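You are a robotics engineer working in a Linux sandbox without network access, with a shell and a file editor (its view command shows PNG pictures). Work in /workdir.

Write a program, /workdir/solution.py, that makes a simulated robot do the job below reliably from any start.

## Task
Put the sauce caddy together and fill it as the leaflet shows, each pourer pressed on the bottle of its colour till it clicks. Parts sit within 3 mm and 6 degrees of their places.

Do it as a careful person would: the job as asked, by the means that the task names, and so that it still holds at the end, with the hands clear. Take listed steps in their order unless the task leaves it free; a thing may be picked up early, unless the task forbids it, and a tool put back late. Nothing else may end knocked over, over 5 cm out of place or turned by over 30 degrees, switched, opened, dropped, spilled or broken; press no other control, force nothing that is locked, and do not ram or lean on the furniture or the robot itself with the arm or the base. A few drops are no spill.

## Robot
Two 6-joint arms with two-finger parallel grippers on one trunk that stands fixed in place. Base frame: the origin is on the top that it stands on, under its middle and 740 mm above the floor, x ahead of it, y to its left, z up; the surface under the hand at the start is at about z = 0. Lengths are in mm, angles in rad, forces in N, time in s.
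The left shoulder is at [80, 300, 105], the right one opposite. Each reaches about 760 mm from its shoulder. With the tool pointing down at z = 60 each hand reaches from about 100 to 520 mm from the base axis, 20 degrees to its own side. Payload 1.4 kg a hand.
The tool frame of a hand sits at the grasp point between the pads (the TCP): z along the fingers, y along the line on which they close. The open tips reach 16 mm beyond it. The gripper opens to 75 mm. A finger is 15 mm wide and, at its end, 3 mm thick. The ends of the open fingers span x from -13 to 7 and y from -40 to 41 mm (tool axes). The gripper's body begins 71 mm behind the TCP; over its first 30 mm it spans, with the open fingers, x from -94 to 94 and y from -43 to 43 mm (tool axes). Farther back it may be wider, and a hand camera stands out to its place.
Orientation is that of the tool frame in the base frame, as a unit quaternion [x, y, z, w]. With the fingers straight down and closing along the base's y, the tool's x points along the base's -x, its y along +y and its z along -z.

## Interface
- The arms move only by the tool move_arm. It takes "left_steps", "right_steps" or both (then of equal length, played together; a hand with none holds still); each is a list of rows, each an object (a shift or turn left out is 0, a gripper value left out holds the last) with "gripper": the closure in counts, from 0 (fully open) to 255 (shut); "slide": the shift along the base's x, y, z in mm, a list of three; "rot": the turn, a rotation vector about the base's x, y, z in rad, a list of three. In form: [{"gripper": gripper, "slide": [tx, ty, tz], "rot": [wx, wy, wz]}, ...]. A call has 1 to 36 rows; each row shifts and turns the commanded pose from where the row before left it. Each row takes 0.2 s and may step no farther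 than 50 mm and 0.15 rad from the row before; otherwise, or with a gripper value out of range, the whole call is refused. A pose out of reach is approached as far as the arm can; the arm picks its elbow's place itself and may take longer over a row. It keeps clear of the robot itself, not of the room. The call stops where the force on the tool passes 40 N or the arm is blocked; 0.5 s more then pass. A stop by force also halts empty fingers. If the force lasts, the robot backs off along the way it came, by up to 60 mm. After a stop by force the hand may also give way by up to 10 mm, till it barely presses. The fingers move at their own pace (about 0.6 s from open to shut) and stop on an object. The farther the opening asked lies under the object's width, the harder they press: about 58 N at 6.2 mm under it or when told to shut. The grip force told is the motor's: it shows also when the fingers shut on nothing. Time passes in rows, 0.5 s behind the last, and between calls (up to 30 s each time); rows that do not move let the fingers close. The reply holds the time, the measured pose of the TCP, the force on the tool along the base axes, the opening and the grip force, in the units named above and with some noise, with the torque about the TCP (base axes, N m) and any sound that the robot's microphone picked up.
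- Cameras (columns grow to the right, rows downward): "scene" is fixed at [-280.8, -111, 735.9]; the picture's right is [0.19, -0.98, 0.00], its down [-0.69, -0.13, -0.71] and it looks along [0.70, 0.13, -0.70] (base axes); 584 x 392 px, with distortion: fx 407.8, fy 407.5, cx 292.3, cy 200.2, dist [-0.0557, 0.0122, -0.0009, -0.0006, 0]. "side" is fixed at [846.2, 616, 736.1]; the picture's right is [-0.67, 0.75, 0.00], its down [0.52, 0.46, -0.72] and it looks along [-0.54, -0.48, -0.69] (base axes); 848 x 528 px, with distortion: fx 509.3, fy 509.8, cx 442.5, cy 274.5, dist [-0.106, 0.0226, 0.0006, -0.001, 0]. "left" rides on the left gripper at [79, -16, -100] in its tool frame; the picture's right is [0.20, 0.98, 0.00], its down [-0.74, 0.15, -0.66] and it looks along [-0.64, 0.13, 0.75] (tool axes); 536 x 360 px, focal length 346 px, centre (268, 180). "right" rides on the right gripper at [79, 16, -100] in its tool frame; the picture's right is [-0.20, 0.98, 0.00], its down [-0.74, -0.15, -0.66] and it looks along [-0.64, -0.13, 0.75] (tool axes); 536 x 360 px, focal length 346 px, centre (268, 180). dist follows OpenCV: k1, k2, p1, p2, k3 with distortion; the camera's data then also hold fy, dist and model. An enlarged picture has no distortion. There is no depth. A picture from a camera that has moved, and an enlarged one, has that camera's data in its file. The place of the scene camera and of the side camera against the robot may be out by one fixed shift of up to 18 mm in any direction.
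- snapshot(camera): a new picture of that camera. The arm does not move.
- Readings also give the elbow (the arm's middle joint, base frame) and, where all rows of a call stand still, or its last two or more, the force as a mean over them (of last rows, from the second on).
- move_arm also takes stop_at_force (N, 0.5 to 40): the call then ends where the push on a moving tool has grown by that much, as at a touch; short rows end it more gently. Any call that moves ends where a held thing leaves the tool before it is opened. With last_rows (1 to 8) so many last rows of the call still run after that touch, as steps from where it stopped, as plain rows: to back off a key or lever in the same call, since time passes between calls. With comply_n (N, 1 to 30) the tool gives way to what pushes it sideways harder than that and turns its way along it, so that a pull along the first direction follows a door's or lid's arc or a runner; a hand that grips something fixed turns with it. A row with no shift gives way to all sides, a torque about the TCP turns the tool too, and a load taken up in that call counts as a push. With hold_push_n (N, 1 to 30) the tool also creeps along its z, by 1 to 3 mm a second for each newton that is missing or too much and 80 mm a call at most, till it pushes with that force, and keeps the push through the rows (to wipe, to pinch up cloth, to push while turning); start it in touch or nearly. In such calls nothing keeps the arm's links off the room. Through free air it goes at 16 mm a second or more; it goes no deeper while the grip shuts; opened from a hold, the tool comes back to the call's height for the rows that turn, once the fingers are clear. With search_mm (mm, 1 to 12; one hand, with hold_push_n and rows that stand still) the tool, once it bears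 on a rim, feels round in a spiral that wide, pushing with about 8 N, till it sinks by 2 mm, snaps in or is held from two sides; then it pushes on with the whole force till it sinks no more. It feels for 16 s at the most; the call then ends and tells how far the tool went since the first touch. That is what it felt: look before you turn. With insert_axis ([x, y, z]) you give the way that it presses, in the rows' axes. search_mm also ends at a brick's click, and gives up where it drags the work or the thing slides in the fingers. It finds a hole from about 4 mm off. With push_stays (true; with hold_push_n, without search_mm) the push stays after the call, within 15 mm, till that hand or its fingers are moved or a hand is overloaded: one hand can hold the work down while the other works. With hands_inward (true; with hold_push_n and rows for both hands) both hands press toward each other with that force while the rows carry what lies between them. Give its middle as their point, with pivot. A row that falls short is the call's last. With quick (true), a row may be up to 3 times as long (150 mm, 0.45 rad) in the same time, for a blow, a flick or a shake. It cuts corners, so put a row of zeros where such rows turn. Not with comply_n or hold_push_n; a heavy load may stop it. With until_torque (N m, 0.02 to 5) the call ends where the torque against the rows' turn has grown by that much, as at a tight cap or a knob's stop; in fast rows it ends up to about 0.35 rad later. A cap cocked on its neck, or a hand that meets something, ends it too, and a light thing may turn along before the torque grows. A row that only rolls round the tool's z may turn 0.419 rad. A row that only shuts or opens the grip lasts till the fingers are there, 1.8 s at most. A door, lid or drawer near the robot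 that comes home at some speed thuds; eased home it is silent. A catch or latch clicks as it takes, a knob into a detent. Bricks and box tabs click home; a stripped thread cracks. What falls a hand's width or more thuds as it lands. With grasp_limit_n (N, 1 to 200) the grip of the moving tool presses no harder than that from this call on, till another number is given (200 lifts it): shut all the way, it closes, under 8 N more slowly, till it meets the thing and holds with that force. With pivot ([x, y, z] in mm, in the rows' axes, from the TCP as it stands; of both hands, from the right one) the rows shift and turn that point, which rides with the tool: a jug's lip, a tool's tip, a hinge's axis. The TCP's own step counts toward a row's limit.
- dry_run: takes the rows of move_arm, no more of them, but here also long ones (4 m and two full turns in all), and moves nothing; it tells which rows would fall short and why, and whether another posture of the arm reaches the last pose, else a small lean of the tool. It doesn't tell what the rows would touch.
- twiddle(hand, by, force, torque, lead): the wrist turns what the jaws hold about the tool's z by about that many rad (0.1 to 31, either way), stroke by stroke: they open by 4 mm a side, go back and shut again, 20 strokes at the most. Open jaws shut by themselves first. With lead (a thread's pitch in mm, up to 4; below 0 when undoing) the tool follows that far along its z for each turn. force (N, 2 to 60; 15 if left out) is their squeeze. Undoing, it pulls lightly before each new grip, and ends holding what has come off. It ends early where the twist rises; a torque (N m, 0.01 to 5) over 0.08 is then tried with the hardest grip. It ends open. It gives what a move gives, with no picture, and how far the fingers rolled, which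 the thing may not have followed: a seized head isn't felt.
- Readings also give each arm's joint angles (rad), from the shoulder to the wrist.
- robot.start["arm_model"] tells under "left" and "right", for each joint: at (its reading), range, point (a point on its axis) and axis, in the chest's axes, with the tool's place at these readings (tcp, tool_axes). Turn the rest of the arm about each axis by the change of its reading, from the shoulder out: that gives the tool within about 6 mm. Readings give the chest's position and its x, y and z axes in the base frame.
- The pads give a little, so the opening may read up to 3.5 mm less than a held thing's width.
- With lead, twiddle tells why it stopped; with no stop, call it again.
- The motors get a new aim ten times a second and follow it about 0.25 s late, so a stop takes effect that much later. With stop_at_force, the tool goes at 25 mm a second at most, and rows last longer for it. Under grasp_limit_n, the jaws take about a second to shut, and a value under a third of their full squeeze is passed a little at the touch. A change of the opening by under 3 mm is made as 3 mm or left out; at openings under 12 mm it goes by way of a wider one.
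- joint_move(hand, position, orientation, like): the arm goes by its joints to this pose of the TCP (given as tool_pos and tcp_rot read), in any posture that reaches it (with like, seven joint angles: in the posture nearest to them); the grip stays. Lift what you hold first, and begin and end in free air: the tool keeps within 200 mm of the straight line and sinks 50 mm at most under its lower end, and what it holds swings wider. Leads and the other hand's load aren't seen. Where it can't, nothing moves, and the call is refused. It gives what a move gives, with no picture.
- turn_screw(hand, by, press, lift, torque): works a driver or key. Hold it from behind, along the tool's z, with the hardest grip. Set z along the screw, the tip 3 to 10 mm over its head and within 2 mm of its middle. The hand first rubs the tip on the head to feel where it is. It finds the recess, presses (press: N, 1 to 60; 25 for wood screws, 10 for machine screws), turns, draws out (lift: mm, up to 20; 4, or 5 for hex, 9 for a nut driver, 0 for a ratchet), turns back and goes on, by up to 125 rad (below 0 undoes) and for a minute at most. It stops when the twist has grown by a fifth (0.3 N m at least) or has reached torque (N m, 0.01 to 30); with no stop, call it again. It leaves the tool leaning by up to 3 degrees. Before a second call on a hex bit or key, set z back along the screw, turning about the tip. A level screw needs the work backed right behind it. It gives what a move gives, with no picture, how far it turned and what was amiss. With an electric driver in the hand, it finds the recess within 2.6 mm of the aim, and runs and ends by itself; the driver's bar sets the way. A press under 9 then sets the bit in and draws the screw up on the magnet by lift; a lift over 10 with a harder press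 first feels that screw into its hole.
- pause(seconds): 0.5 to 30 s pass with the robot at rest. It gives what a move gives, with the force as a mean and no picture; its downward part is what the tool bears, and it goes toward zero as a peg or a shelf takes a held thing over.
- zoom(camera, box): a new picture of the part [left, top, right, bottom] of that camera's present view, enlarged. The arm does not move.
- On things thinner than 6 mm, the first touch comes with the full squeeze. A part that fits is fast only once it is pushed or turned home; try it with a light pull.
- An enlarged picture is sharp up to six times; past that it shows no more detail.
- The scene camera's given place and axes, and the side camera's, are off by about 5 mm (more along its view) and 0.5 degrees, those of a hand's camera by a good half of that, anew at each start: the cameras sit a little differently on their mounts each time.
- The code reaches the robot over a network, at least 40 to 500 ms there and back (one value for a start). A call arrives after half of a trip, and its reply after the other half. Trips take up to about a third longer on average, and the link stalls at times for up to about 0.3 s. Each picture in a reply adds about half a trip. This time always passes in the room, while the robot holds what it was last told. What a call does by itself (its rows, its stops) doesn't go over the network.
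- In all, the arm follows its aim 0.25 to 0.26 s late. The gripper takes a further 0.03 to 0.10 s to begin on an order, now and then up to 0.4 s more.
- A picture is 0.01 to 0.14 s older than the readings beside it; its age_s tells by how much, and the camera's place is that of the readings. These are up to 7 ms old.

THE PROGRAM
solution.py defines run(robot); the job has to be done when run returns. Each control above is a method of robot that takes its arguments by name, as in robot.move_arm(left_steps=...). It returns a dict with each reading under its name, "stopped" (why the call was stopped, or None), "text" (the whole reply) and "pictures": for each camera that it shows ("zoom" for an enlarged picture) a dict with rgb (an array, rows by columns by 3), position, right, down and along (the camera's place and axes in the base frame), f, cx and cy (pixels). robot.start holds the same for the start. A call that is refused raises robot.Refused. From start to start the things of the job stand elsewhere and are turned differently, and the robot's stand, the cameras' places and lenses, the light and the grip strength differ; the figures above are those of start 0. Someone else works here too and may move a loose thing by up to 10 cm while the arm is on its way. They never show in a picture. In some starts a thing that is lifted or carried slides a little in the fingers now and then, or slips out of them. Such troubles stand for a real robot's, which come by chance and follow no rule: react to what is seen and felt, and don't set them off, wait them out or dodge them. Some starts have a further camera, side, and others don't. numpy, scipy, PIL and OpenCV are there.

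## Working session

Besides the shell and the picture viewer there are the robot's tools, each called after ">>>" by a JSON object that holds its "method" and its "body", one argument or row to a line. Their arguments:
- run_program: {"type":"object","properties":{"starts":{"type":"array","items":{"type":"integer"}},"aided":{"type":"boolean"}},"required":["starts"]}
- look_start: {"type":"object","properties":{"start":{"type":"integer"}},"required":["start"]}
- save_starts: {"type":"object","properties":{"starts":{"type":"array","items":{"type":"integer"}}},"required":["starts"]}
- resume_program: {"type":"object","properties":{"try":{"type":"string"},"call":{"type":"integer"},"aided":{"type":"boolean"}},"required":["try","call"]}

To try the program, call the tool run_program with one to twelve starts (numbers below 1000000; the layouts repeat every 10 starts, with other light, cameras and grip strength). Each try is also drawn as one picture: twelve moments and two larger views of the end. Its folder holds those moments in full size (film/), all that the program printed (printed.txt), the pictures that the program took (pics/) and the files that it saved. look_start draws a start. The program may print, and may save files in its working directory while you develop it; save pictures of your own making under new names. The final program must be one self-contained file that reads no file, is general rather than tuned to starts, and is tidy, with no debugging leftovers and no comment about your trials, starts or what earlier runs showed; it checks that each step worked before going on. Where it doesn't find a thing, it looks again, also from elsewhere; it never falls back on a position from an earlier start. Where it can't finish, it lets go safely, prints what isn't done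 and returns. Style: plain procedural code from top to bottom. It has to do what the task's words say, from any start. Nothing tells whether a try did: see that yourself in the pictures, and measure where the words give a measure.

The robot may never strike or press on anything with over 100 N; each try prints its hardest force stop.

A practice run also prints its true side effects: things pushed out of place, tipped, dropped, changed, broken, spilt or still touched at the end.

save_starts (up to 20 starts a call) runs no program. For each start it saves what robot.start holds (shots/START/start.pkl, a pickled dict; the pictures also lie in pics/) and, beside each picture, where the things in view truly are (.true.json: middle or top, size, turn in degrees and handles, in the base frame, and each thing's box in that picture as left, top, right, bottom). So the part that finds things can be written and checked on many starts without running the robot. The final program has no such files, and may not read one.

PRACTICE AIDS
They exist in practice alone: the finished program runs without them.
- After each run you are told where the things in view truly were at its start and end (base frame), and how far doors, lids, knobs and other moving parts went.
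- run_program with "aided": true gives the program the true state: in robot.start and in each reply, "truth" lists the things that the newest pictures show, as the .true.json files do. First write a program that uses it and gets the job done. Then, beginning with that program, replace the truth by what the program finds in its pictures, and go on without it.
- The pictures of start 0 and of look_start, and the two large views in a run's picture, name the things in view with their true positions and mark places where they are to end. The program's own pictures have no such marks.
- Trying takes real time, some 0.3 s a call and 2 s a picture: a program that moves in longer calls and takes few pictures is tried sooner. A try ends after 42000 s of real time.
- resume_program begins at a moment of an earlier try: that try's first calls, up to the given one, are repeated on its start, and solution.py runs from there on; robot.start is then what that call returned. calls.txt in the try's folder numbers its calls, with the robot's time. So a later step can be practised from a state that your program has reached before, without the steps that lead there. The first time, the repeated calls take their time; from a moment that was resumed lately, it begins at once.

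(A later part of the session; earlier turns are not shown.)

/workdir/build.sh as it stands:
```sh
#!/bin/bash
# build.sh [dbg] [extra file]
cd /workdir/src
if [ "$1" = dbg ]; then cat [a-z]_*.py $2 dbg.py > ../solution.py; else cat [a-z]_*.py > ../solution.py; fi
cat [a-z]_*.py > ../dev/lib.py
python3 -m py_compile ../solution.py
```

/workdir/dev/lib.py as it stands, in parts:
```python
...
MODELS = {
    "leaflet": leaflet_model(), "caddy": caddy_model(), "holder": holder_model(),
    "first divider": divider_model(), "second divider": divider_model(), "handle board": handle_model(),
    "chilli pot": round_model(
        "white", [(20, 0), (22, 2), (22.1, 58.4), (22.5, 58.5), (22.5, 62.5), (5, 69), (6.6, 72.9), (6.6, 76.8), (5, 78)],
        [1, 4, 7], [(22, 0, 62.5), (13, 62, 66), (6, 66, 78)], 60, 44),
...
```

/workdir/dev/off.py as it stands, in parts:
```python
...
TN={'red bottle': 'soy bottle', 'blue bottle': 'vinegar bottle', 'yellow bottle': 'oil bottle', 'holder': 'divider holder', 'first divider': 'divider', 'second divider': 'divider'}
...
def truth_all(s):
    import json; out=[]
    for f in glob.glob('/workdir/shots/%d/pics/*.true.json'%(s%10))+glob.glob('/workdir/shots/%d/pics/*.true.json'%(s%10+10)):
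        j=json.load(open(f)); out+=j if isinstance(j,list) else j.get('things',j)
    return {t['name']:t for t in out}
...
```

```bash
cd /workdir && cat src/h_plan.py
```

```text
# ------------------------------------------------------------------ choosing grasps and places

SPARE_TO_TAKE, SPARE_TO_LET_GO = 22, 8
DETOUR = 2.5  # what it costs to handle a thing once more


def loose_things():
    return [name for name in SMALL if rests_on[name] is None and not is_lost(name)]


def backed_off(name, tools, way=45):
    """Where the tool comes from to take a thing, and goes to after letting go."""
    return shift(0, 0, way) @ tools if "profile" in MODELS[name] else tools @ shift(0, 0, -way)


def clear_height(name, carrier):
    """How far a thing has to rise to be free of what it rests on."""
    return {None: 0, "holder": 12, "caddy": 40}.get(carrier, 11)


def strain(tools, margin, gap):
    """What it costs to work near the ends of the joints, near other things, or with a leaning tool."""
    cost = (5 / np.maximum(margin, 0.1)) ** 2 + (3 / np.maximum(gap, 0.1)) ** 2 + (4 - 4 * lean(tools) / np.pi) ** 2
    return np.where((margin > 1.5) & (gap > 1), cost, np.inf)


def grade(hand, ways, opening, solids):
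    """The cost of each way; the last axis before the poses runs along a way."""
    angles, margin = solve(hand, ways)
    margin = margin.min(-1)
    gap, reached = np.zeros(margin.shape), margin > 1.5
    if reached.any():
        gaps = room(hand, angles[reached].reshape(-1, 6), hand_balls(hand, opening), solids, 15)
        gap[reached] = gaps.reshape(reached.sum(), -1).min(1)
    return strain(ways[..., 0, :, :], margin, gap)


def ways_at(name, carrier, pose, grips):
    """For each like-looking turn of a thing and each grip: the tool at it, backed off, and with it lifted free."""
    tools = pose @ MODELS[name]["turns"][:, None] @ grips
    return np.stack([tools, backed_off(name, tools), shift(0, 0, clear_height(name, carrier) + 10) @ tools], -3)


def grade_at(hand, name, carrier, pose, spare, ignore, grips=None):
    """The cost of each turn and grip with which a hand may take or leave a thing at a pose."""
    model = MODELS[name]
    ways = ways_at(name, carrier, pose, model["grasps"] if grips is None else grips)
    solids = obstacles(hand, [name, *carried_by(name), *ignore], PARKED[OTHER[hand]])
    return grade(hand, ways, min(75, model["grip"] + spare), solids), ways


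def spare_on(carrier):
    return SPARE_TO_TAKE if carrier in (None, "holder") else SPARE_TO_LET_GO + 2



def arm_work(starts, goals):
    """What it costs to swing an arm from each of some postures to each of others."""
    return 0.1 * cdist(starts, goals)


def best_transfer(name, carrier, place, ignore=(), hands=SIDE):
    """The cheapest way for one hand to bring a thing to a place on a carrier: cost, hand, both ways and the grasp."""
    best = (np.inf, None, None, None, None)
    for hand in hands:
        taking, take_ways = grade_at(hand, name, rests_on[name], pose_of(name), spare_on(rests_on[name]), ignore)
        usable = np.flatnonzero(taking.min(0) < best[0])
        if not len(usable):
            continue
        grasps = MODELS[name]["grasps"][usable]
        leaving, leave_ways = grade_at(hand, name, carrier, pose_of(carrier) @ place, SPARE_TO_LET_GO, ignore, grasps)
        for k, grasp in enumerate(grasps):
            takes, leaves = take_ways[:, usable[k]], leave_ways[:, k]
            totals = taking[:, usable[k], None] + leaving[:, k] + arm_work(solve(hand, takes[:, 0])[0], solve(hand, leaves[:, 0])[0])
            first, last = np.unravel_index(totals.argmin(), totals.shape)
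            if totals[first, last] < best[0]:
                best = (totals[first, last], hand, takes[first], leaves[last], grasp)
    return best


def blockers(hand, ways, opening, names):
    """Those of the things that the hand comes too near to on its ways."""
    angles = solve(hand, ways)[0].reshape(-1, 6)
    balls = hand_balls(hand, opening)
    centres, radii = arm_balls(hand, angles, balls)
    points, sizes = centres.reshape(-1, 3), np.tile(radii, len(angles))
    return [name for name in names if min((distance(points, solid) - sizes).min() for solid in solids_of([name])) < 6]


def free_spots(name, count, keep_out=()):
    """Places in the middle of the table with room round them, and away from the given points."""
    spots = np.c_[chance.uniform(130, 470, 3000), chance.uniform(-240, 260, 3000), np.full(3000, 15)]
    solids = STAND + solids_of([other for other in rests_on if other != name and rests_on[other] not in SIDE])
    gaps = np.min([distance(spots, solid) for solid in solids], 0)
    if len(keep_out):
        gaps = np.minimum(gaps, cdist(spots[:, :2], keep_out[:, :2]).min(1) - 10)
    spots = spots[np.argsort(-np.minimum(gaps, 70), kind="stable")[:min(count, (gaps > 40).sum())]]
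    return shift(spots[:, 0], spots[:, 1], 0)


def best_stopover(name, keep_out=()):
    """The place on the table that a thing is best brought to on its way to the caddy: cost and pose."""
    carrier, place = PLACES[name]
    spots = free_spots(name, 40, keep_out)
    if not len(spots):
        return np.inf, None
    legs = []
    for on, pose, spare in ((rests_on[name], pose_of(name), spare_on(rests_on[name])),
                            (carrier, final_pose(name), SPARE_TO_LET_GO)):
        legs.append([grade_at(hand, name, on, pose, spare, ())[0].min(0) for hand in SIDE])
    there = np.array([[grade_at(hand, name, None, spot, SPARE_TO_TAKE, (), MODELS[name]["grasps"])[0].min(0)
                       for hand in SIDE] for spot in spots[:14]])
    costs = (there + legs[0]).min((1, 2)) + np.minimum((there + legs[1]).min((1, 2)), 20)
    return costs.min(), spots[costs.argmin()]


def final_pose(name):
    """Where a part is to end, as the caddy now stands."""
    carrier, place = PLACES[name]
    return (final_pose(carrier) if carrier in PLACES else pose_of(carrier)) @ place


def swept(name, goal):
    """Poses of a thing that slides to a goal, and the points that it passes."""
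    poses = glide(pose_of(name), goal, 9)
    parts = [name] + carried_by(name)
    skin = np.vstack([apply(inv(pose_of(name)) @ pose_of(part), MODELS[part]["skin"]) for part in parts])
    return poses, apply(poses, skin).reshape(-1, 3)


def best_drag(name, goal):
    """The cheapest way to slide a thing to a goal: cost, hand, grasp, and the loose things that are in the way."""
    poses, points = swept(name, goal)
    parts, loose, model = [name] + carried_by(name), loose_things(), MODELS[name]
    fixed = STAND + solids_of([other for other in rests_on if other not in parts + loose])
    gaps = np.min([distance(points, solid) for solid in fixed], 0).reshape(len(poses), -1).min(1)
    best = (np.inf, None, None, [])
    if gaps[1:].min() < min(15, gaps[0] - 1):
        return best
    under = [other for other in loose if distance(points, cylinder(22, 0, 200, pose_of(other))).min() < 14]
    tools = poses[::2] @ model["grasps"][:, None]
    ways = np.concatenate([tools, backed_off(name, tools[:, [0, -1]])], 1)
    opening = model["grip"] + SPARE_TO_TAKE
    for hand in SIDE:
        costs = grade(hand, ways, opening, obstacles(hand, parts + loose, PARKED[OTHER[hand]]))
        costs += grade(hand, ways[:, [0, -2]], opening, solids_of(carried_by(name))) / 2
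        for k in np.argsort(costs)[:6]:
            if costs[k] < best[0]:
                others = sorted({*under, *blockers(hand, ways[k], opening, loose)})
                if costs[k] + DETOUR * len(others) < best[0]:
                    best = (costs[k] + DETOUR * len(others), hand, model["grasps"][k], others)
    return best


@contextmanager
def supposing(poses):
    """Think things over as if some stood at other poses."""
    kept = dict(belief), dict(rests_on)
    belief.update(poses)
    try:
        yield
    finally:
        belief.update(kept[0])
        rests_on.update(kept[1])


def rehearse(caddy_pose, holder_pose, limit=np.inf):
    """What the whole job would cost with the caddy and the holder at these poses."""
    with supposing({"caddy": caddy_pose}):
        total = 0.0 if np.allclose(holder_pose, pose_of("holder")) else best_drag("holder", holder_pose)[0]
        belief["holder"] = holder_pose
        for name, (carrier, place) in PLACES.items():
            if total > limit:
                break
            cost = best_transfer(name, carrier, place, loose_things())[0]
            if name not in BOARDS and cost > DETOUR:
                leaving = [grade_at(hand, name, carrier, final_pose(name), SPARE_TO_LET_GO, loose_things())[0] for hand in SIDE]
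                cost = min(cost, np.min(leaving) + DETOUR + 1)
            total += cost
            rests_on[name], belief[name] = carrier, place
    return total


def reach_costs(caddy_poses):
    """A quick estimate of rehearse for many poses of the caddy: it only minds the joints and the caddy's own parts."""
    back, built, total = inv(pose_of("caddy")), list(MODELS["caddy"]["solids"]), 0
    for name in PLACES:
        model, place, options = MODELS[name], back @ final_pose(name), []
        ways = ways_at(name, PLACES[name][0], place, model["grasps"])[::2 if "profile" in model else 1]
        for hand in SIDE:
            taking = grade_at(hand, name, rests_on[name], pose_of(name), SPARE_TO_TAKE, loose_things() + ["caddy"])[0].min(0)
            taking = taking if name in BOARDS else np.minimum(taking, DETOUR + 1)
            balls = hand_balls(hand, model["grip"] + SPARE_TO_LET_GO)
            points = apply(ways[:, :, 0], balls[:, :3])
            gaps = np.min([distance(points.reshape(-1, 3), solid) for solid in built], 0).reshape(points.shape[:-1])
            gaps = (np.minimum(gaps, points[..., 2]) - balls[:, 3]).min(-1)
            fit = (gaps > 1) & (taking < np.inf)
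            margin = solve(hand, caddy_poses[:, None, None] @ ways[fit][:, ::2])[1].min(-1)
            costs = strain(ways[fit][:, 0], margin, gaps[fit]) + np.broadcast_to(taking, fit.shape)[fit]
            options.append(costs.min(1, initial=np.inf))
        total = total + np.minimum(*options)
        built += [(place @ frame, half, is_round) for frame, half, is_round in model["solids"]]
    return total


def far_from(pose, home):
    step = between(home, pose)
    return length(step[:2]) > 38 or abs(step[5]) > 0.4


def choose_holder_pose():
    """The pose of the holder, its own if that will do, at which every board in it can be taken."""
    def taking(pose):
        with supposing({"holder": pose}):
            return 3 * sum(min(grade_at(hand, board, "holder", pose_of(board), SPARE_TO_TAKE, loose_things())[0].min()
                               for hand in SIDE) for board in carried_by("holder"))

    here = pose_of("holder")
    with supposing({"caddy": NOWHERE}):
        best = (taking(here) - DETOUR, here)
        for dx, dy, turn in grid((-20, -35, -55, -75, -95), (0, 15, -15, 40, -40), (0, 0.3, -0.3)):
            pose = shift(dx, dy, 0) @ here @ rot(Z, turn)
            cost = np.hypot(dx, dy) / 50 + abs(turn) + DETOUR * far_from(pose, here)
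            for further in (taking, lambda pose: best_drag("holder", pose)[0]):
                cost += further(pose) if cost < best[0] else 0
            if cost < best[0]:
                best = (cost, pose)
    return best[1]


def choose_caddy_pose(holder_pose):
    """The pose of the caddy, its own if that will do, at which it is easiest to put together and fill."""
    here, count = pose_of("caddy"), 700
    offsets = chance.normal(size=(count, 2)) * 80 + np.clip(((320, 30) - here[:2, 3]) / 2, -70, 70)
    turns = np.clip(chance.normal(0, 1, count), -2.6, 2.6)
    poses = shift(offsets[:, 0], offsets[:, 1], 0) @ here @ rot(Z, turns)
    poses = poses[(poses[:, 0, 3] > 200) & (abs(poses[:, 1, 3] - 20) < max(240, abs(here[1, 3] - 20)))]
    steps = between(here, poses)
    efforts = length(steps[:, :2]) / 100 + abs(steps[:, 5])
    spots = np.array([pose_of(name)[:3, 3] for name in loose_things()])
    passed = np.array([apply(inv(glide(here, pose, 7)), spots) for pose in poses])
    crowd = (length(np.maximum(abs(passed[..., :2]) - (93, 64), 0)).min(1) < 36).sum(1)
    with supposing({"holder": holder_pose}):
        estimates = reach_costs(poses) + efforts + DETOUR * crowd
    best, tried = (rehearse(here, holder_pose) - 2 * DETOUR, here), 0
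    for k in np.argsort(estimates):
        if estimates[k] >= best[0] or tried == 6:
            break
        dragging = best_drag("caddy", poses[k])[0] + efforts[k]
        if dragging < np.inf:
            cost = dragging + rehearse(poses[k], holder_pose, best[0] - dragging)
            best, tried = min(best, (cost, poses[k]), key=lambda option: option[0]), tried + (best[0] < np.inf)
    return best[1]
```

```bash
cd /workdir && cat src/i_skills.py src/z_run.py
```

```text
# ------------------------------------------------------------------ checking things

def unsettle(name, factor=1.0):
    """Allow for a thing having shifted unseen, in the ways that what it rests on leaves free."""
    carrier = rests_on[name]
    if carrier in SIDE:
        doubt(name, factor * sigmas((0.6, 0.1, 0.6), (0.1, 0.7, 0.1)), inv(belief[name]))
    elif name in BOARDS:
        doubt(name, factor * sigmas((0.7, 0.2, 0.4), (0.5, 0.4, 0.2)))
    elif name not in rig["clicked"]:
        doubt(name, factor * on_table(1, 0 if "profile" in MODELS[name] else 0.5))


def check(name, pictures):
    """Whether a thing is about where it is believed to be; None if the pictures can't tell.

    While it fits poorly it is given ever more leeway, and the best fit is kept.
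    """
    before = remember()
    best = (0.0, before)
    for level, factor in enumerate((0.2, 1.5, 5, 12)):
        recall(before)
        unsettle(name, factor)
        share = confirm(name, pictures)
        if share is None:
            return None
        if share - 0.03 * level > best[0]:
            best = (share - 0.03 * level, remember())
        if best[0] > FITS_WELL - 0.03 * level:
            break
    recall(best[1])
    return best[0] > 0


def look(hand, names, thorough=False):
    """Check things with a hand's camera, and with the others too if need be. True if none of them is amiss."""
    pictures = [take_picture(hand)]
    if thorough:
        pictures += close_ups(names) + ([] if is_parked(OTHER[hand]) else [take_picture(OTHER[hand])])
    amiss = set()
    for name in names:
        verdict = check(name, pictures)
        if not verdict and not thorough:
            verdict = check(name, pictures + close_ups([name]))
        if verdict is not None and not verdict:
            amiss.add(name)
    rig["doubtful"] |= amiss
    return not amiss



def closer_view(hand, name):
    """A picture of a thing from near by."""
    return view_of(hand, apply(pose_of(name), MODELS[name]["skin"]), 170, 380, 30)


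# ------------------------------------------------------------------ handling things

def take_hold(name, hand, grasp, squeeze):
    """Close a hand on a thing; the grasp is the tool's pose in the thing's frame."""
    carrier, width = rests_on[name], MODELS[name]["grip"]
    park(OTHER[hand])
    set_opening(hand, min(75, width + spare_on(carrier)))
    need(travel(hand, solve(hand, backed_off(name, pose_of(name) @ grasp))[0]), f"no way to the {name}")
    unsettle(name)
    need(look(hand, [other for other in (carrier, name) if other], name in BOARDS), f"the {name} is not where it was")
    slide_to(hand, backed_off(name, pose_of(name) @ grasp))
    reached = slide_to(hand, pose_of(name) @ grasp, 5, stop_at_force=12)
    if reached:
        settle(hand, pose_of(name) @ grasp, 0.6)
        set_opening(hand, 0, grasp_limit_n=squeeze)
    say('gripped', name, 'width', arms[hand]['opening'], 'force', rig['reply'][hand + '_grasp_force'])
    if not (reached and width - 5 < arms[hand]["opening"] < width + 3):
        rig["doubtful"].add(name)
        let_go(name, hand, width)
        raise Setback(f"the fingers missed the {name}")


def let_go(name, hand, width):
    set_opening(hand, min(75, width + spare_on(rests_on[name])))
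    slide_to(hand, backed_off(name, pose_of(hand)), 8)


def pick_up(name, hand, tool, grasp, height):
    """Take a thing with the tool at this pose, and lift it."""
    turn = inv(pose_of(name)) @ tool @ inv(grasp)
    take_hold(name, hand, turn @ grasp, 40 if name in BOTTLES + POTS else 200)
    off = to_step(grasp @ inv(pose_of(hand)) @ pose_of(name) @ turn) * (1, 0, 1, 0, 1, 0)
    put(name, hand, inv(grasp) @ from_step(off), sigmas((0.6, 0.5, 0.6), (0.3, 0.3, 0.4)))
    need(slide_to(hand, shift(0, 0, height) @ pose_of(hand), 6), f"the {name} did not come up")


def tool_over(name, carrier, place, height, aside=(0, 0)):
    """The pose of the tool that has the thing in it this high above a place on a carrier."""
    return shift(*aside, height) @ pose_of(carrier) @ place @ inv(belief[name])


def height_over(name, carrier, place):
    return pose_of(name)[2, 3] - (pose_of(carrier) @ place)[2, 3]


def steady(name, carrier, place, height, tries=5, aside=(0, 0)):
    """Trim the command until the foot of a held thing is right above its place. Gives what is left, in tolerances."""
    skin, tolerance = MODELS[name]["skin"], 0.4 if name in BOARDS else 0.5 if name in POURERS else 0.7
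    foot = apply(belief[name], skin[skin[:, 2] == 0])
    return settle(rests_on[name], tool_over(name, carrier, place, height, aside), tolerance, foot, tries) / tolerance


def line_up(name, carrier, place, height, aside=(0, 0), looks=4):
    """Hold a thing above its place, and correct until the cameras see it there."""
    hand, names = rests_on[name], keys_of(carrier)[::-1] + [name] + carried_by(name)
    for other in names:
        unsettle(other, 1 if other == name else 0.5)
    for attempt in range(looks):
        need(look(hand, names, carrier is not None), f"the {name} or its place is not where it was")
        if attempt and steady(name, carrier, place, height, 0, aside) < 1.5:
            return
        need(slide_to(hand, tool_over(name, carrier, place, height, aside), 5), f"the {name} met something")
        steady(name, carrier, place, height, 5, aside)


def feel_down(name, carrier, place, heights, aside, limit):
    """Lower a held thing step by step, keeping it over its place. False once the push on it has grown by the limit."""
    hand, pushes = rests_on[name], []
    for height in heights:
        trim(hand, np.array([0.5, 0.5, 0, 0.5, 0.5, 0.5]))
        moved = slide_to(hand, tool_over(name, carrier, place, height, aside), rest=2)
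        pushes.append(arms[hand]["force"][2])
        relative(' feel', name, carrier, place)
        if not moved or pushes[-1] > max(0, pushes[0]) + limit:
            return False
    return True


def lead_in(name, carrier, place):
    """Carry a thing to its place and lower it till it is a few mm short of its seat.

    Where it comes to bear on a rim, it is lifted and tried again a little to the side.
    """
    hand, clear, snug = rests_on[name], clear_height(name, carrier), name in BOARDS or carrier in BOTTLES
    outwards = pose_of("caddy")[:2, 1] * (0 if carrier is None or name in BOARDS else -8 if name in POTS else 8)
    need(travel(hand, solve(hand, tool_over(name, carrier, place, clear + 14, outwards))[0]), f"no way for the {name}")
    for attempt in range(12):
        play = (0.6 if name in BOARDS else 0.85) * np.sqrt(max(attempt - 1, 0))
        aside = play * np.array([np.cos(2.4 * attempt), np.sin(2.4 * attempt)])
        line_up(name, carrier, place, clear + 6, aside, 3 if snug else 1)
        relative('lined', name, carrier, place)
        if feel_down(name, carrier, place, clear + np.arange(4, -6.5, -1.3) if snug else [], aside, 3.5 + 0.2 * attempt):
            slide_to(hand, tool_over(name, carrier, place, 4, aside), 5, stop_at_force=7)
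        relative('lowered', name, carrier, place)
        need(arms[hand]["opening"] > 3, f"the {name} slipped out")
        if height_over(name, carrier, place) < 7:
            return
        slide_to(hand, tool_over(name, carrier, place, clear + 8, aside), 5)
        if attempt % 3 == 0:
            closer_view(OTHER[hand], name)
    raise Setback(f"the {name} does not go in")


def press_on(name, carrier, place):
    """Press a pourer straight onto its bottle till it clicks, and ease off the way it came. True if it clicked."""
    hand = rests_on[name]
    arm = arms[hand]
    start, aims = arm["read"], [arm["aim"]]
    while "snap" not in rig["sounds"] and arm["force"][2] < 35 and len(aims) < 30:
        stray = between(arm["read"], start) * (0.5, 0.5, 0, 0.6, 0.6, 0.6)
        aims.append(stepped(arm["aim"], stray - (0, 0, 2 if arm["force"][2] < 28 else 1, 0, 0, 0)))
        moved = send(hand, 3 * aims[-1:])
        relative('press %d' % len(aims), name, carrier, place)
        if not moved:
            return "snap" in rig["sounds"]
    send(hand, aims[-2::-1] + 2 * aims[:1])
    relative('eased', name, carrier, place)
    return "snap" in rig["sounds"]


def set_down(name, carrier, place):
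    """Lower a held thing the last few mm onto its seat, let go, and see that it stays."""
    hand = rests_on[name]
    if carrier == "caddy" and name not in BOARDS:
        slide_to(hand, tool_over(name, carrier, place, 2.5), 3, stop_at_force=6)
        line_up(name, carrier, place, 2.5, looks=1)
    slide_to(hand, tool_over(name, carrier, place, -1.5 if name in BOARDS else -0.7), 2, stop_at_force=6)
    need(arms[hand]["opening"] > 3, f"the {name} slipped out")
    relative('seated', name, carrier, place)
    off = to_step(inv(pose_of(carrier) @ place) @ pose_of(name))
    put(name, carrier, place if name in BOARDS else place @ shift(*off[:2], 0), np.zeros(6))
    for other in keys_of(name):
        unsettle(other, 0.5 if other == "caddy" else 1)
    let_go(name, hand, arms[hand]["opening"] + 1)
    need(look(hand, keys_of(name)[::-1] + carried_by(name), carrier is not None), f"the {name} did not stay")
    relative('placed', name, carrier, place)


def nearest_turn(name, carrier, place):
    """A place for a round thing, turned as the thing now is."""
    return place @ rot(Z, heading(inv(pose_of(carrier) @ place) @ pose_of(name)))


def fasten(name, bottle, place):
    """Click a held pourer onto its bottle; then lift the bottle a little by it and set it back in the middle of its cell."""
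    hand = rests_on[name]
    if not press_on(name, bottle, place):
        slide_to(hand, tool_over(name, bottle, place, 25), 4)
        unsettle(bottle, 3)
        raise Setback(f"the {name} did not click")
    rig["clicked"].add(name)
    put(bottle, hand, belief[name] @ inv(PLACES[name][1]), sigmas((0.7, 0.7, 0.7), (0.7, 0.7, 0)))
    put(name, bottle, PLACES[name][1], sigmas(0.2, 0.2))
    set_down(bottle, "caddy", nearest_turn(bottle, *PLACES[bottle]))


def deliver(name, carrier, place):
    """Bring the thing in a hand to a place on a carrier, turned as suits the arm best."""
    hand = rests_on[name]
    costs, ways = grade_at(hand, name, carrier, pose_of(carrier) @ place, SPARE_TO_LET_GO, (), inv(belief[name])[None])
    costs = costs[:, 0] + arm_work(solve(hand, ways[:, 0, 0])[0], true_angles(hand, arms[hand])[None])[:, 0]
    need(costs.min() < np.inf, f"the {name} can't be set down as it is held")
    place = place @ MODELS[name]["turns"][costs.argmin()]
    rig["sounds"] = ""
    lead_in(name, carrier, place)
    if carrier in BOTTLES:
        fasten(name, carrier, place)
    else:
        set_down(name, carrier, place)


def transfer(name, carrier, place):
    cost, hand, take, _, grasp = best_transfer(name, carrier, place)
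    need(cost < np.inf, f"the {name} is out of reach")
    say('plan', name, hand, 'cost %.1f tilt %.0f' % (cost, 180 - np.degrees(lean(grasp))), grasp[:3, 3])
    in_its_cell = name not in BOARDS and carrier == rests_on[name] == "caddy" and length(between(place, belief[name])[:3]) < 10
    pick_up(name, hand, take[0], grasp, 2.5 if in_its_cell else clear_height(name, rests_on[name]) + 10)
    if in_its_cell:
        set_down(name, carrier, nearest_turn(name, carrier, place))
    else:
        deliver(name, carrier, place)


def put_aside(name, keep_out=()):
    spot = best_stopover(name, keep_out)[1]
    need(spot is not None, f"no room for the {name}")
    transfer(name, None, spot)


def hand_points(hand, ways, opening):
    """The low points of an arm on its ways."""
    points = arm_balls(hand, solve(hand, ways)[0].reshape(-1, 6), hand_balls(hand, opening))[0].reshape(-1, 3)
    return points[points[:, 2] < 150]


def drag(name, goal):
    """Slide the caddy or the holder over the table, after clearing its way."""
    cost, hand, grasp, others = best_drag(name, goal)
    need(cost < np.inf, f"the {name} can't be moved")
    poses, passed = swept(name, goal)
    say('plan drag', name, hand, 'cost %.1f' % cost, others, between(pose_of(name), goal) * [1, 1, 1, 57, 57, 57])
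    for other in others:
        put_aside(other, np.vstack([passed, hand_points(hand, poses @ grasp, 30)]))
    take_hold(name, hand, grasp, 200)
    grip = inv(pose_of(name)) @ pose_of(hand)
    arrived = all(slide_to(hand, shift(0, 0, 1) @ pose @ grip, 8) for pose in glide(pose_of(name), goal, 7)[1:])
    put(name, None, upright(pose_of(hand) @ inv(grip)), on_table(1.5, 1.5))
    let_go(name, hand, MODELS[name]["grip"])
    need(look(hand, [name], True) and arrived, f"the {name} did not follow")


# ------------------------------------------------------------------ the job

def misplacement(name):
    """How far a part is from its place, as a share of what is allowed."""
    carrier, place = PLACES[name]
    if rests_on[name] != carrier:
        return np.inf
    if name in POURERS:
        return 0.0 if name in rig["clicked"] else np.inf
    offs = to_step(inv(place @ MODELS[name]["turns"]) @ belief[name])
    off = offs[length(offs[:, 3:]).argmin()]
    return max(length(off[:3]) / 3, np.degrees(length(off[3:] if name in BOARDS else off[3:5])) / 6)


def put_down(name):
    """Get rid of a held thing: a board goes back into the holder, the rest onto the table."""
    if name in BOARDS:
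        return deliver(name, "holder", IN_HOLDER[name])
    spots = free_spots(name, 20)
    costs = [grade_at(rests_on[name], name, None, spot, SPARE_TO_TAKE, (), inv(belief[name])[None])[0].min() for spot in spots]
    need(len(spots), f"no room for the {name}")
    return deliver(name, None, spots[np.argmin(costs)])


def advance(name):
    """Take the next step that brings a part to its place."""
    carrier, place = PLACES[name]
    for hand in SIDE:
        held = held_by(hand)
        if held:
            ready = held == name or held == carrier
            fits = ready and grade_at(hand, held, PLACES[held][0], final_pose(held), SPARE_TO_LET_GO, (), inv(belief[held])[None])[0].min() < np.inf
            return deliver(held, *PLACES[held]) if fits else put_down(held)
    need(not is_lost(name) and not is_lost(carrier), f"the {name} or its place was not found")
    cost = best_transfer(name, carrier, place)[0]
    if cost > DETOUR:
        free_cost, hand, take, leave, _ = best_transfer(name, carrier, place, loose_things())
        if free_cost + DETOUR < cost:
            ways, opening = np.stack([take, leave]), MODELS[name]["grip"] + SPARE_TO_TAKE
            others = blockers(hand, ways, opening, [other for other in loose_things() if other != name])
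            if others and free_cost + DETOUR * len(others) < cost:
                return put_aside(others[0], hand_points(hand, ways, opening))
        if name not in BOARDS:
            relay_cost, spot = best_stopover(name)
            if relay_cost + DETOUR / 2 < cost:
                return transfer(name, None, spot)
    return transfer(name, carrier, place)


def still_there(name, pictures):
    """Check a thing, and if it seems to be gone, again from near by."""
    verdict = check(name, pictures)
    if verdict or verdict is None and name not in rig["doubtful"]:
        return True
    views = close_ups([name])
    for hand in sorted(SIDE, key=lambda hand: -SIDE[hand] * pose_of(name)[1, 3]):
        views += filter(None, [closer_view(hand, name)])
        if check(name, views):
            return True
    pictures += views
    return False


def recover():
    """Find out how things stand after a setback."""
    for hand in SIDE:
        held = held_by(hand)
        if held and arms[hand]["opening"] < 3:
            lose(held)
        tool = pose_of(hand)
        if tool[2, 3] < 170 and solve(hand, shift(0, 0, 50) @ tool)[1] > 1:
            slide_to(hand, shift(0, 0, 50) @ tool)
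    for hand in SIDE:
        park(hand)
    pictures = tiles() + [take_picture(hand) for hand in SIDE]
    for name in MODELS:
        if name != "leaflet" and not is_lost(name) and (rests_on[name] is None or name in rig["doubtful"]):
            if not still_there(name, pictures) and rests_on[name] not in SIDE and name not in rig["clicked"]:
                lose(name)
    rig["doubtful"].clear()
    rig["unknown"] = [OVER_THE_TABLE]
    find_all(["caddy", "holder"] + SMALL, pictures, 3)
    rig["unknown"] = []


def keep_trying(amiss, step):
    """Repeat a step till little is amiss, and look again after each setback."""
    trouble, shaken = "it did not come right", False
    for attempt in range(12):
        try:
            if shaken:
                recover()
            shaken = False
            if amiss() < (0.6 if attempt < 4 else 0.85):
                return
            step()
        except (Setback, rig["robot"].Refused) as setback:
            say('SETBACK', setback)
            trouble, shaken = str(setback), True
    raise Setback(trouble)


def slide_over(name, goal):
    keep_trying(lambda: length(between(pose_of(name), goal) * (1, 1, 0, 0, 0, 100)) / 20, lambda: drag(name, goal))


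def fit(name):
    keep_trying(lambda: misplacement(name), lambda: advance(name))


def inspect():
    """Look at the filled caddy from several sides. Gives the parts that are not well in their places."""
    for hand in SIDE:
        park(hand)
    pictures = close_ups(["caddy", *PLACES])
    points = np.vstack([apply(pose_of(name), MODELS[name]["skin"][::3]) for name in PLACES])
    for hand in ("right", "right", "left", "left"):
        pictures += filter(None, [view_of(hand, points, 200, 380, 30, pictures)])
    for name in ["caddy", *PLACES]:
        unsettle(name, 0.5)
        check(name, pictures)
    return [name for name in PLACES if misplacement(name) > 0.8]


def assemble():
    survey()
    holder_home = pose_of("holder")
    holder_pose = choose_holder_pose()
    slide_over("caddy", choose_caddy_pose(holder_pose))
    slide_over("holder", holder_pose)
    for name in PLACES:
        fit(name)
        if name in POURERS:
            fit(PLACES[name][0])
        if name == BOARDS[-1] and far_from(pose_of("holder"), holder_home):
            slide_over("holder", holder_home)
    for _ in range(3):
        astray = inspect()
        say('INSPECT', astray, np.array([3 * misplacement(name) for name in PLACES]))
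        if not astray:
            break
        for name in astray:
            fit(name)


def withdraw(hand):
    """Set down what a hand may still hold, and park it."""
    held = held_by(hand)
    if held:
        with suppress(Setback, rig["robot"].Refused):
            put_down(held)
    if held_by(hand):
        slide_to(hand, shift(0, 0, -pose_of(held)[2, 3] - 10) @ pose_of(hand), 5, stop_at_force=6)
        put(held, None, pose_of(held), on_table(5))
        let_go(held, hand, arms[hand]["opening"])
    with suppress(Setback):
        park(hand)


def run(robot):
    begin(robot)
    try:
        assemble()
    except (Setback, robot.Refused) as trouble:
        print("Gave up:", trouble)
    for hand in sorted(SIDE, key=lambda hand: not held_by(hand)):
        withdraw(hand)
    left = [name for name in PLACES if misplacement(name) > 1]
    print("Not done: " + ", ".join(left) if left else "The caddy is put together and filled.")
```

```bash
cd /workdir && cat src/dbg.py && cat dev/t16.py dev/off.py dev/t35.py
```

```text
# ---- DEBUG HOOKS
import pickle, time, traceback, sys, os
cv2.setNumThreads(1)
np.set_printoptions(precision=1, suppress=True, linewidth=200)
_log = open('dbg.txt', 'w', buffering=1); _pics = []; _truth = {'now': [], 'all': {}}; _gap = {}
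_T = {'red bottle': 'soy bottle', 'blue bottle': 'vinegar bottle', 'yellow bottle': 'oil bottle', 'holder': 'divider holder', 'first divider': 'divider', 'second divider': 'divider'}
def say(*a): print('%4.0f' % rig.get('reply', {}).get('time', 0), *a, file=_log)
def _mid(name, P): return apply(P, np.array([[0, 0, {'leaflet': 133, 'holder': 8.5, 'pepper shaker': 39}.get(name, MODELS[name].get('skin', np.zeros((1, 3)))[:, 2].max() / 2 + (0.75 if 'bottle' in name else 0))]]))[0]
def true_pose(name):
    c = [t for t in _truth['now'] if t['name'] == _T.get(name, name)]
    if not c or is_lost(name): return None
    P = pose_of(name); mid = _mid(name, P)
    t = min(c, key=lambda t: length(np.array(t['centre']) - mid))
    if 'divider' in name and len(c) == 1 and length(mid - t['centre']) > 35: return None
    return t, mid - t['centre'], (np.degrees(heading(P)) - t['yaw'] + 180) % 360 - 180
def relative(tag, name, carrier, place):
    ideal = _mid(name, pose_of(carrier) @ place); hand = rests_on[name] if rests_on[name] in SIDE else None
    b = _mid(name, pose_of(name)) - ideal; r, c = true_pose(name), true_pose(carrier or 'caddy')
    say(tag, name, 'bel', b, 'lean %.1f' % np.degrees(lean(pose_of(name))), *(['true', b - r[1] + c[1], 'tilt', r[0]['tilt'], c[0]['tilt']] if r and c else []),
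        *(['F', arms[hand]['force']] if hand else []), *(['bot', c[1] - true_pose('caddy')[1]] if 'pourer' in name and carrier and c and true_pose('caddy') else []))
def report(names=None):
    for n in names or rests_on:
        r = true_pose(n)
        if r: say('   truth', n, 'err', r[1], '' if 'profile' in MODELS[n] else 'yaw %.1f' % r[2], 'tilt', r[0]['tilt'])
def score():
    o = []; c = true_pose('caddy')
    if not c: return
    C = shift(*c[0]['centre'][:2], 0) @ rot(Z, heading(pose_of('caddy')) - np.radians(c[2]))
    for n in PLACES:
        r = true_pose(n)
        if r: o.append('%s %.1f' % (n[:3], length(_mid(n, C @ inv(pose_of('caddy')) @ final_pose(n)) - r[0]['centre'])) + ('/%d' % r[0]['tilt'] if r[0]['tilt'] else ''))
    say('SCORE', ' '.join(o))
_take = take_picture
def take_picture(camera, point=None, radius=None):
    p = _take(camera, point, radius)
    if p:
        p['id'] = len(_pics); _pics.append(0)
        pickle.dump(dict(p, rgb=cv2.imencode('.jpg', p['rgb'][:, :, ::-1], [1, 97, cv2.IMWRITE_JPEG_SAMPLING_FACTOR, 0x111111])[1], state=(belief, covariance.astype('f4'), rests_on), clicked=rig['clicked'], call=_calls[0], truth=_truth['now']), open('p%03d.pkl' % p['id'], 'wb'))
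    return p
_calls = [0]; _trace = open('trace.pkl', 'wb')
def restore(robot, run, i):
    d = '/workdir/runs/' + run
    class R: start = pickle.load(open(d + '/start.pkl', 'rb'))
    begin(R); rig.update(robot=robot, unknown=[]); p = pickle.load(open(d + '/p%03d.pkl' % i, 'rb'))
    b, c, ro = p['state']; belief.update(b); covariance[:] = c; rests_on.update(ro); rig['clicked'] = p['clicked']
    for h in SIDE: arms[h].update(p['arms'][h])
    pickle.dump(R.start, open('start.pkl', 'wb')); _truth['now'] = p['truth']; _gap['on'] = True
_fit = fit_outline; _last = {}
def fit_outline(name, picture, points, directions, spread):
    r = _fit(name, picture, points, directions, spread); e = seen_from(picture, name)
    miss = to_step(inv(e) @ r[0]); W = r[1] @ np.linalg.inv(np.eye(6) + spread @ r[1]); step = spread @ W @ miss
    _last.update(s=r[2], d=miss @ W @ miss, n=len(points), step=step * [1, 1, 1, 57.3, 57.3, 57.3], sig=np.sqrt(np.diag(spread))[:3], px=project(picture, apply(e @ from_step(step), points)), px0=project(picture, apply(e, points)))
    return r
_obs = observe; _marks = open('marks.pkl', 'wb')
def observe(name, picture):
    r = _obs(name, picture)
    if r is not None:
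        say('  obs', picture['id'], picture['camera'], name, 'OK' if r > FITS else 'NO', 'sup %.2f d2 %.0f n %d' % (_last['s'], _last['d'], _last['n']), 'step', _last['step'], 'sig', _last['sig'])
        pickle.dump((picture['id'], name, r > FITS, _last['px'].astype('f4'), _last['px0'].astype('f2')), _marks); _marks.flush()
    return r
_note = note
def note(reply):
    _note(reply)
    if _gap.get('on'):
        for n in rests_on:
            r = n != 'leaflet' and true_pose(n)
            if r:
                if n in _gap and length(r[1] - _gap[n]) > 5 and not any(f.name == 'drag' for f in traceback.extract_stack()): say('JUMP', n, _gap[n] - r[1], 'on', rests_on[n], 'at', r[0]['centre'], 'tilt', r[0]['tilt'])
                _gap[n] = r[1]
    if reply.get('stopped'): say('STOPPED', reply['stopped'].replace('the force on the tool changed by as much as was asked; the commanded pose now lies on the row\'s line, as far along as the tool got','touch'))
    for k in reply:
        if not any(w in k for w in ('left_', 'right_', 'time', 'text', 'pictures', 'stopped', 'truth', 'joints allow', 'chest', 'arm_model')): say('KEY', k, reply[k])
def _wrap(n):
    f = globals()[n]
    def g(*a, **k):
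        t = time.process_time(); say('>', n, *[x for x in a if isinstance(x, str)]); r = f(*a, **k)
        say('<', n, r if isinstance(r, (bool, float, str, np.floating)) or r is None else '', 'cpu %.1f' % (time.process_time() - t))
        if n in ('search', 'drag') : report([x for x in a if isinstance(x, str) and x in rests_on][:2])
        if n == 'survey': pickle.dump((belief, covariance, rests_on, arms), open('survey.pkl', 'wb')); say('CALLS', _calls[0]); _gap['on'] = True
        return r
    globals()[n] = g
for _n in 'find_leaflet search calibrate survey travel view_of pick_up set_down lead_in drag put_aside put_down press_on still_there lose choose_caddy_pose choose_holder_pose recover inspect'.split():
    if _n in globals(): _wrap(_n)
class _Robot:
    def __init__(s, r): s.r = r; s.start = r.start; s.Refused = r.Refused
    def __getattr__(s, n):
        def f(**k):
            reply = getattr(s.r, n)(**k); _calls[0] += 1
            if 'truth' in reply: _truth['now'] = reply['truth']
            if n == 'move_arm':
                pickle.dump((_calls[0], [f.name for f in traceback.extract_stack()[-6:-1]], k, {a: b for a, b in reply.items() if a not in ('pictures', 'text')}), _trace); _trace.flush()
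            return reply
        return f
_run = run
def run(robot):
    _truth['now'] = robot.start.get('truth', []); robot = _Robot(robot)
    pickle.dump({k: v for k, v in robot.start.items()}, open('start.pkl', 'wb'))
    try: _run(robot)
    except Exception: say(traceback.format_exc()); print(traceback.format_exc()[-90:])
    if _truth['now']: robot.snapshot(camera='scene'); score()
    report(); say('cpu %.0f' % time.process_time())
    for h in SIDE: say(h, *['%s %s' % (e, np.degrees(belief[h, e]).round(2).tolist()) for e in JOINT_ERRORS], 'eye', to_step(belief[h, 'eye']) * [1, 1, 1, 57, 57, 57])
    for k in ('stand', 'scene', 'side'): say(k, to_step(belief[k]) * [1, 1, 1, 57, 57, 57])
    pickle.dump((belief, covariance, rests_on, rig['eyes']), open('end.pkl', 'wb'))
from off import *
import sys,time
for s in map(int,sys.argv[1:]):
    world(s); t0=time.time(); H=choose_holder_pose(); t1=time.time(); C=choose_caddy_pose(H); t2=time.time()
    print('L%d'%s,'holder',ps(pose_of('holder')),ps(H),'caddy',ps(pose_of('caddy')),ps(C),'t %.0f %.0f'%(t1-t0,t2-t1))
    for n,P in (('caddy',C),('holder',H)):
        if not np.allclose(P,pose_of(n)): d=best_drag(n,P); print('   drag',n,'%.1f'%d[0],d[1],d[3]); belief[n]=P
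    o=[]
    for n,(c,p) in PLACES.items():
        a=best_transfer(n,c,p); b=best_transfer(n,c,p,loose_things()) if a[0]>2 else a
        o.append('%s %.1f%s%s%s'%(n[:3],a[0],'/%.1f'%b[0] if b[0]<a[0]-.5 else '',b[1][0] if b[1] else '-','%.0f'%(180-np.degrees(lean(b[4]))) if b[1] else ''))
        rests_on[n],belief[n]=c,p
    print('   ',' | '.join(o),flush=True)
# offline replay helpers
import pickle,glob,re,cv2,numpy as np,lib
from lib import *
np.set_printoptions(precision=2,suppress=True,linewidth=200)
TN={'red bottle': 'soy bottle', 'blue bottle': 'vinegar bottle', 'yellow bottle': 'oil bottle', 'holder': 'divider holder', 'first divider': 'divider', 'second divider': 'divider'}
class R: pass
def pic(d,i):
    p=pickle.load(open(d+'/p%03d.pkl'%i,'rb')); p['rgb']=np.ascontiguousarray(cv2.imdecode(p['rgb'],1)[:,:,::-1]); return p
def load(run,i):
    d=glob.glob('/workdir/runs/'+run)[0]; r=R(); r.start=pickle.load(open(d+'/start.pkl','rb')); begin(r)
    p=pic(d,i); b,c,ro=p['state']; belief.clear(); belief.update(b); covariance[:]=c; rests_on.update(ro)
    for h in SIDE: arms[h].update(p['arms'][h])
    return d
def truth(s,name):
    for f in glob.glob('/workdir/shots/%d/pics/*.true.json'%(s%10))+glob.glob('/workdir/shots/%d/pics/*.true.json'%(s%10+10)):
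        import json; j=json.load(open(f)); j=j if isinstance(j,list) else j.get('things',j)
        for t in j:
            if t['name']==TN.get(name,name): return np.array(t['centre'],float)
def survey_pics(run):
    d=glob.glob('/workdir/runs/'+run)[0]; t=open(d+'/dbg.txt').read()
    n=int(re.search(r'try (\d+) ',t[t.index('> search red bottle'):]).group(1)); f=int(re.search(r'obs (\d+) ',t[t.index('> calibrate'):]).group(1))
    load(run,n); forget('red bottle'); return [pic(d,i) for i in range(f-2*len(rig['fixed']),n)]
def truth_all(s):
    import json; out=[]
    for f in glob.glob('/workdir/shots/%d/pics/*.true.json'%(s%10))+glob.glob('/workdir/shots/%d/pics/*.true.json'%(s%10+10)):
        j=json.load(open(f)); out+=j if isinstance(j,list) else j.get('things',j)
    return {t['name']:t for t in out}
def world(s):
    r=R(); r.start=pickle.load(open('/workdir/shots/%d/start.pkl'%s,'rb')); begin(r); rig['unknown']=[]; T=truth_all(s)
    for h in SIDE:
        for e in JOINT_ERRORS: belief[h,e]=np.zeros(6)
        arms[h].update(posture_of(h,PARKED[h],0))
    for n in ['leaflet','caddy','holder']+SMALL:
        t=T[TN.get(n,n)]; P=shift(*t['centre'][:2],0)@rot(Z,np.radians(t['yaw'])); put(n,None,P,on_table(1))
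    for b,p in IN_HOLDER.items(): put(b,'holder',p,on_table(1))
def ps(P): return '(%.0f,%.0f,%.0f)'%(P[0,3],P[1,3],np.degrees(heading(P)))
from off import *
import time
for d in sorted(glob.glob('/workdir/runs/01[57]_start*')):
    run=d.split('/')[-1]; s=int(run[9:]); load(run,0); n=len(rig['fixed']); P=[pic(d,i) for i in range(n)]
    for k in MODELS: put(k,None,NOWHERE,np.zeros(6))
    rack()
    T=truth_all(s)['leaflet']; TP=shift(*T['centre'][:2],0)@rot(Z,np.radians(T['yaw']))
    err=lambda:(to_step(inv(TP)@pose_of('leaflet'))*[1,1,1,1,1,57.3])[[0,1,5]].round(1)
    pl=lib.place_leaflet; lib.place_leaflet=lambda g,p:put('leaflet',None,g,on_table(0))
    lib.find_leaflet(P); e0=err(); lib.place_leaflet=pl; G=pose_of('leaflet'); t=time.time(); pl(G,P); e1=err()
    if os.path.exists(d+'/survey.pkl') if (os:=__import__('os')) else 0:
        b,c,ro,a=pickle.load(open(d+'/survey.pkl','rb')); G=pose_of('leaflet'); belief.update(b); covariance[:]=c; rests_on.update(ro)
        Q=[p for p in (pic(d,i) for i in range(8,50)) if p['camera'] not in SIDE]; pl(G,Q)
        print(run,n,e0,e1,err(),'caddy shift',(pose_of('caddy')[:2,3]-truth_all(s)['caddy']['centre'][:2]).round(),'%.1f s'%(time.time()-t))
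    else: print(run,n,e0,e1)
d=load('017_start45',41)
b,c,ro,eyes=pickle.load(open(d+'/end.pkl','rb')); belief.update(b); place_leaflet(pose_of('leaflet'),[pic(d,i) for i in range(28,40)]); print(ps(pose_of('leaflet')))
q=np.array([1.246, -0.476,1.484, 1.265, 1.778, 0.431]); arms['right'].update(posture_of('right',q,0))
print(room('right',true_angles('right',arms['right'])[None],hand_balls('right',75),solids_of(['leaflet']),300))
```

View /workdir/start0/pics/000_side.png

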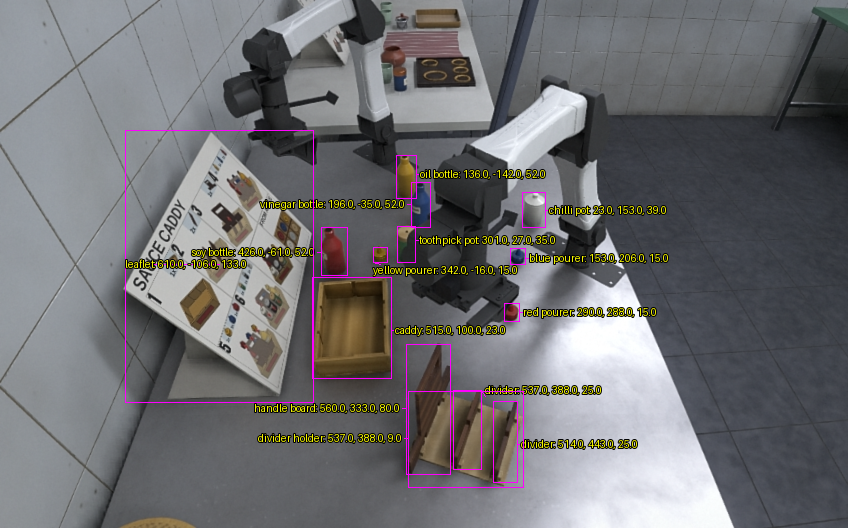

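View /workdir/start0/pics/000_scene.png

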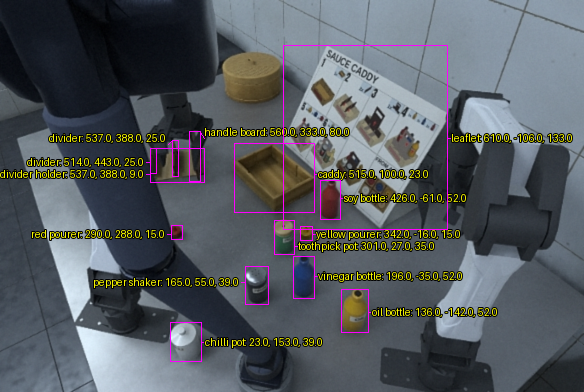

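```bash
cd /workdir/dev && ../build.sh dbg && python3 - <<'E'
from off import *
for s in range(10):
    T=truth_all(s); t=T['leaflet']; print(s,t['centre'],t['yaw'],t.get('size'), [k for k in T if k not in TN.values() and k not in MODELS])
E
ls ../runs/017_start45 | grep -v '^p[0-9]'; cat ../runs/017_start45/printed.txt | tail
```

```text
0 [610.0, -106.0, 133.0] -135.0 [420.0, 193.0, 265.0] []
1 [514.0, -360.0, 133.0] -178.0 [420.0, 193.0, 265.0] []
2 [567.0, -70.0, 133.0] -137.0 [420.0, 193.0, 265.0] []
3 [354.0, -351.0, 133.0] -174.0 [420.0, 193.0, 265.0] []
4 [521.0, -377.0, 133.0] -176.0 [420.0, 193.0, 265.0] []
5 [567.0, -286.0, 133.0] -172.0 [420.0, 193.0, 265.0] []
6 [689.0, -2.0, 133.0] -143.0 [420.0, 193.0, 265.0] []
7 [428.0, -353.0, 133.0] 178.0 [420.0, 193.0, 265.0] []
8 [584.0, -125.0, 133.0] -136.0 [420.0, 193.0, 265.0] []
9 [352.0, -403.0, 133.0] 177.0 [420.0, 193.0, 265.0] []
calls.txt
dbg.txt
end.pkl
film
film.png
marks.pkl
pics
printed.txt
solution.py
start.pkl
Gave up: the right arm found no way back
Not done: first divider, second divider, handle board, red bottle, blue bottle, yellow bottle, red pourer, blue pourer, yellow pourer, chilli pot, pepper shaker, toothpick pot
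```

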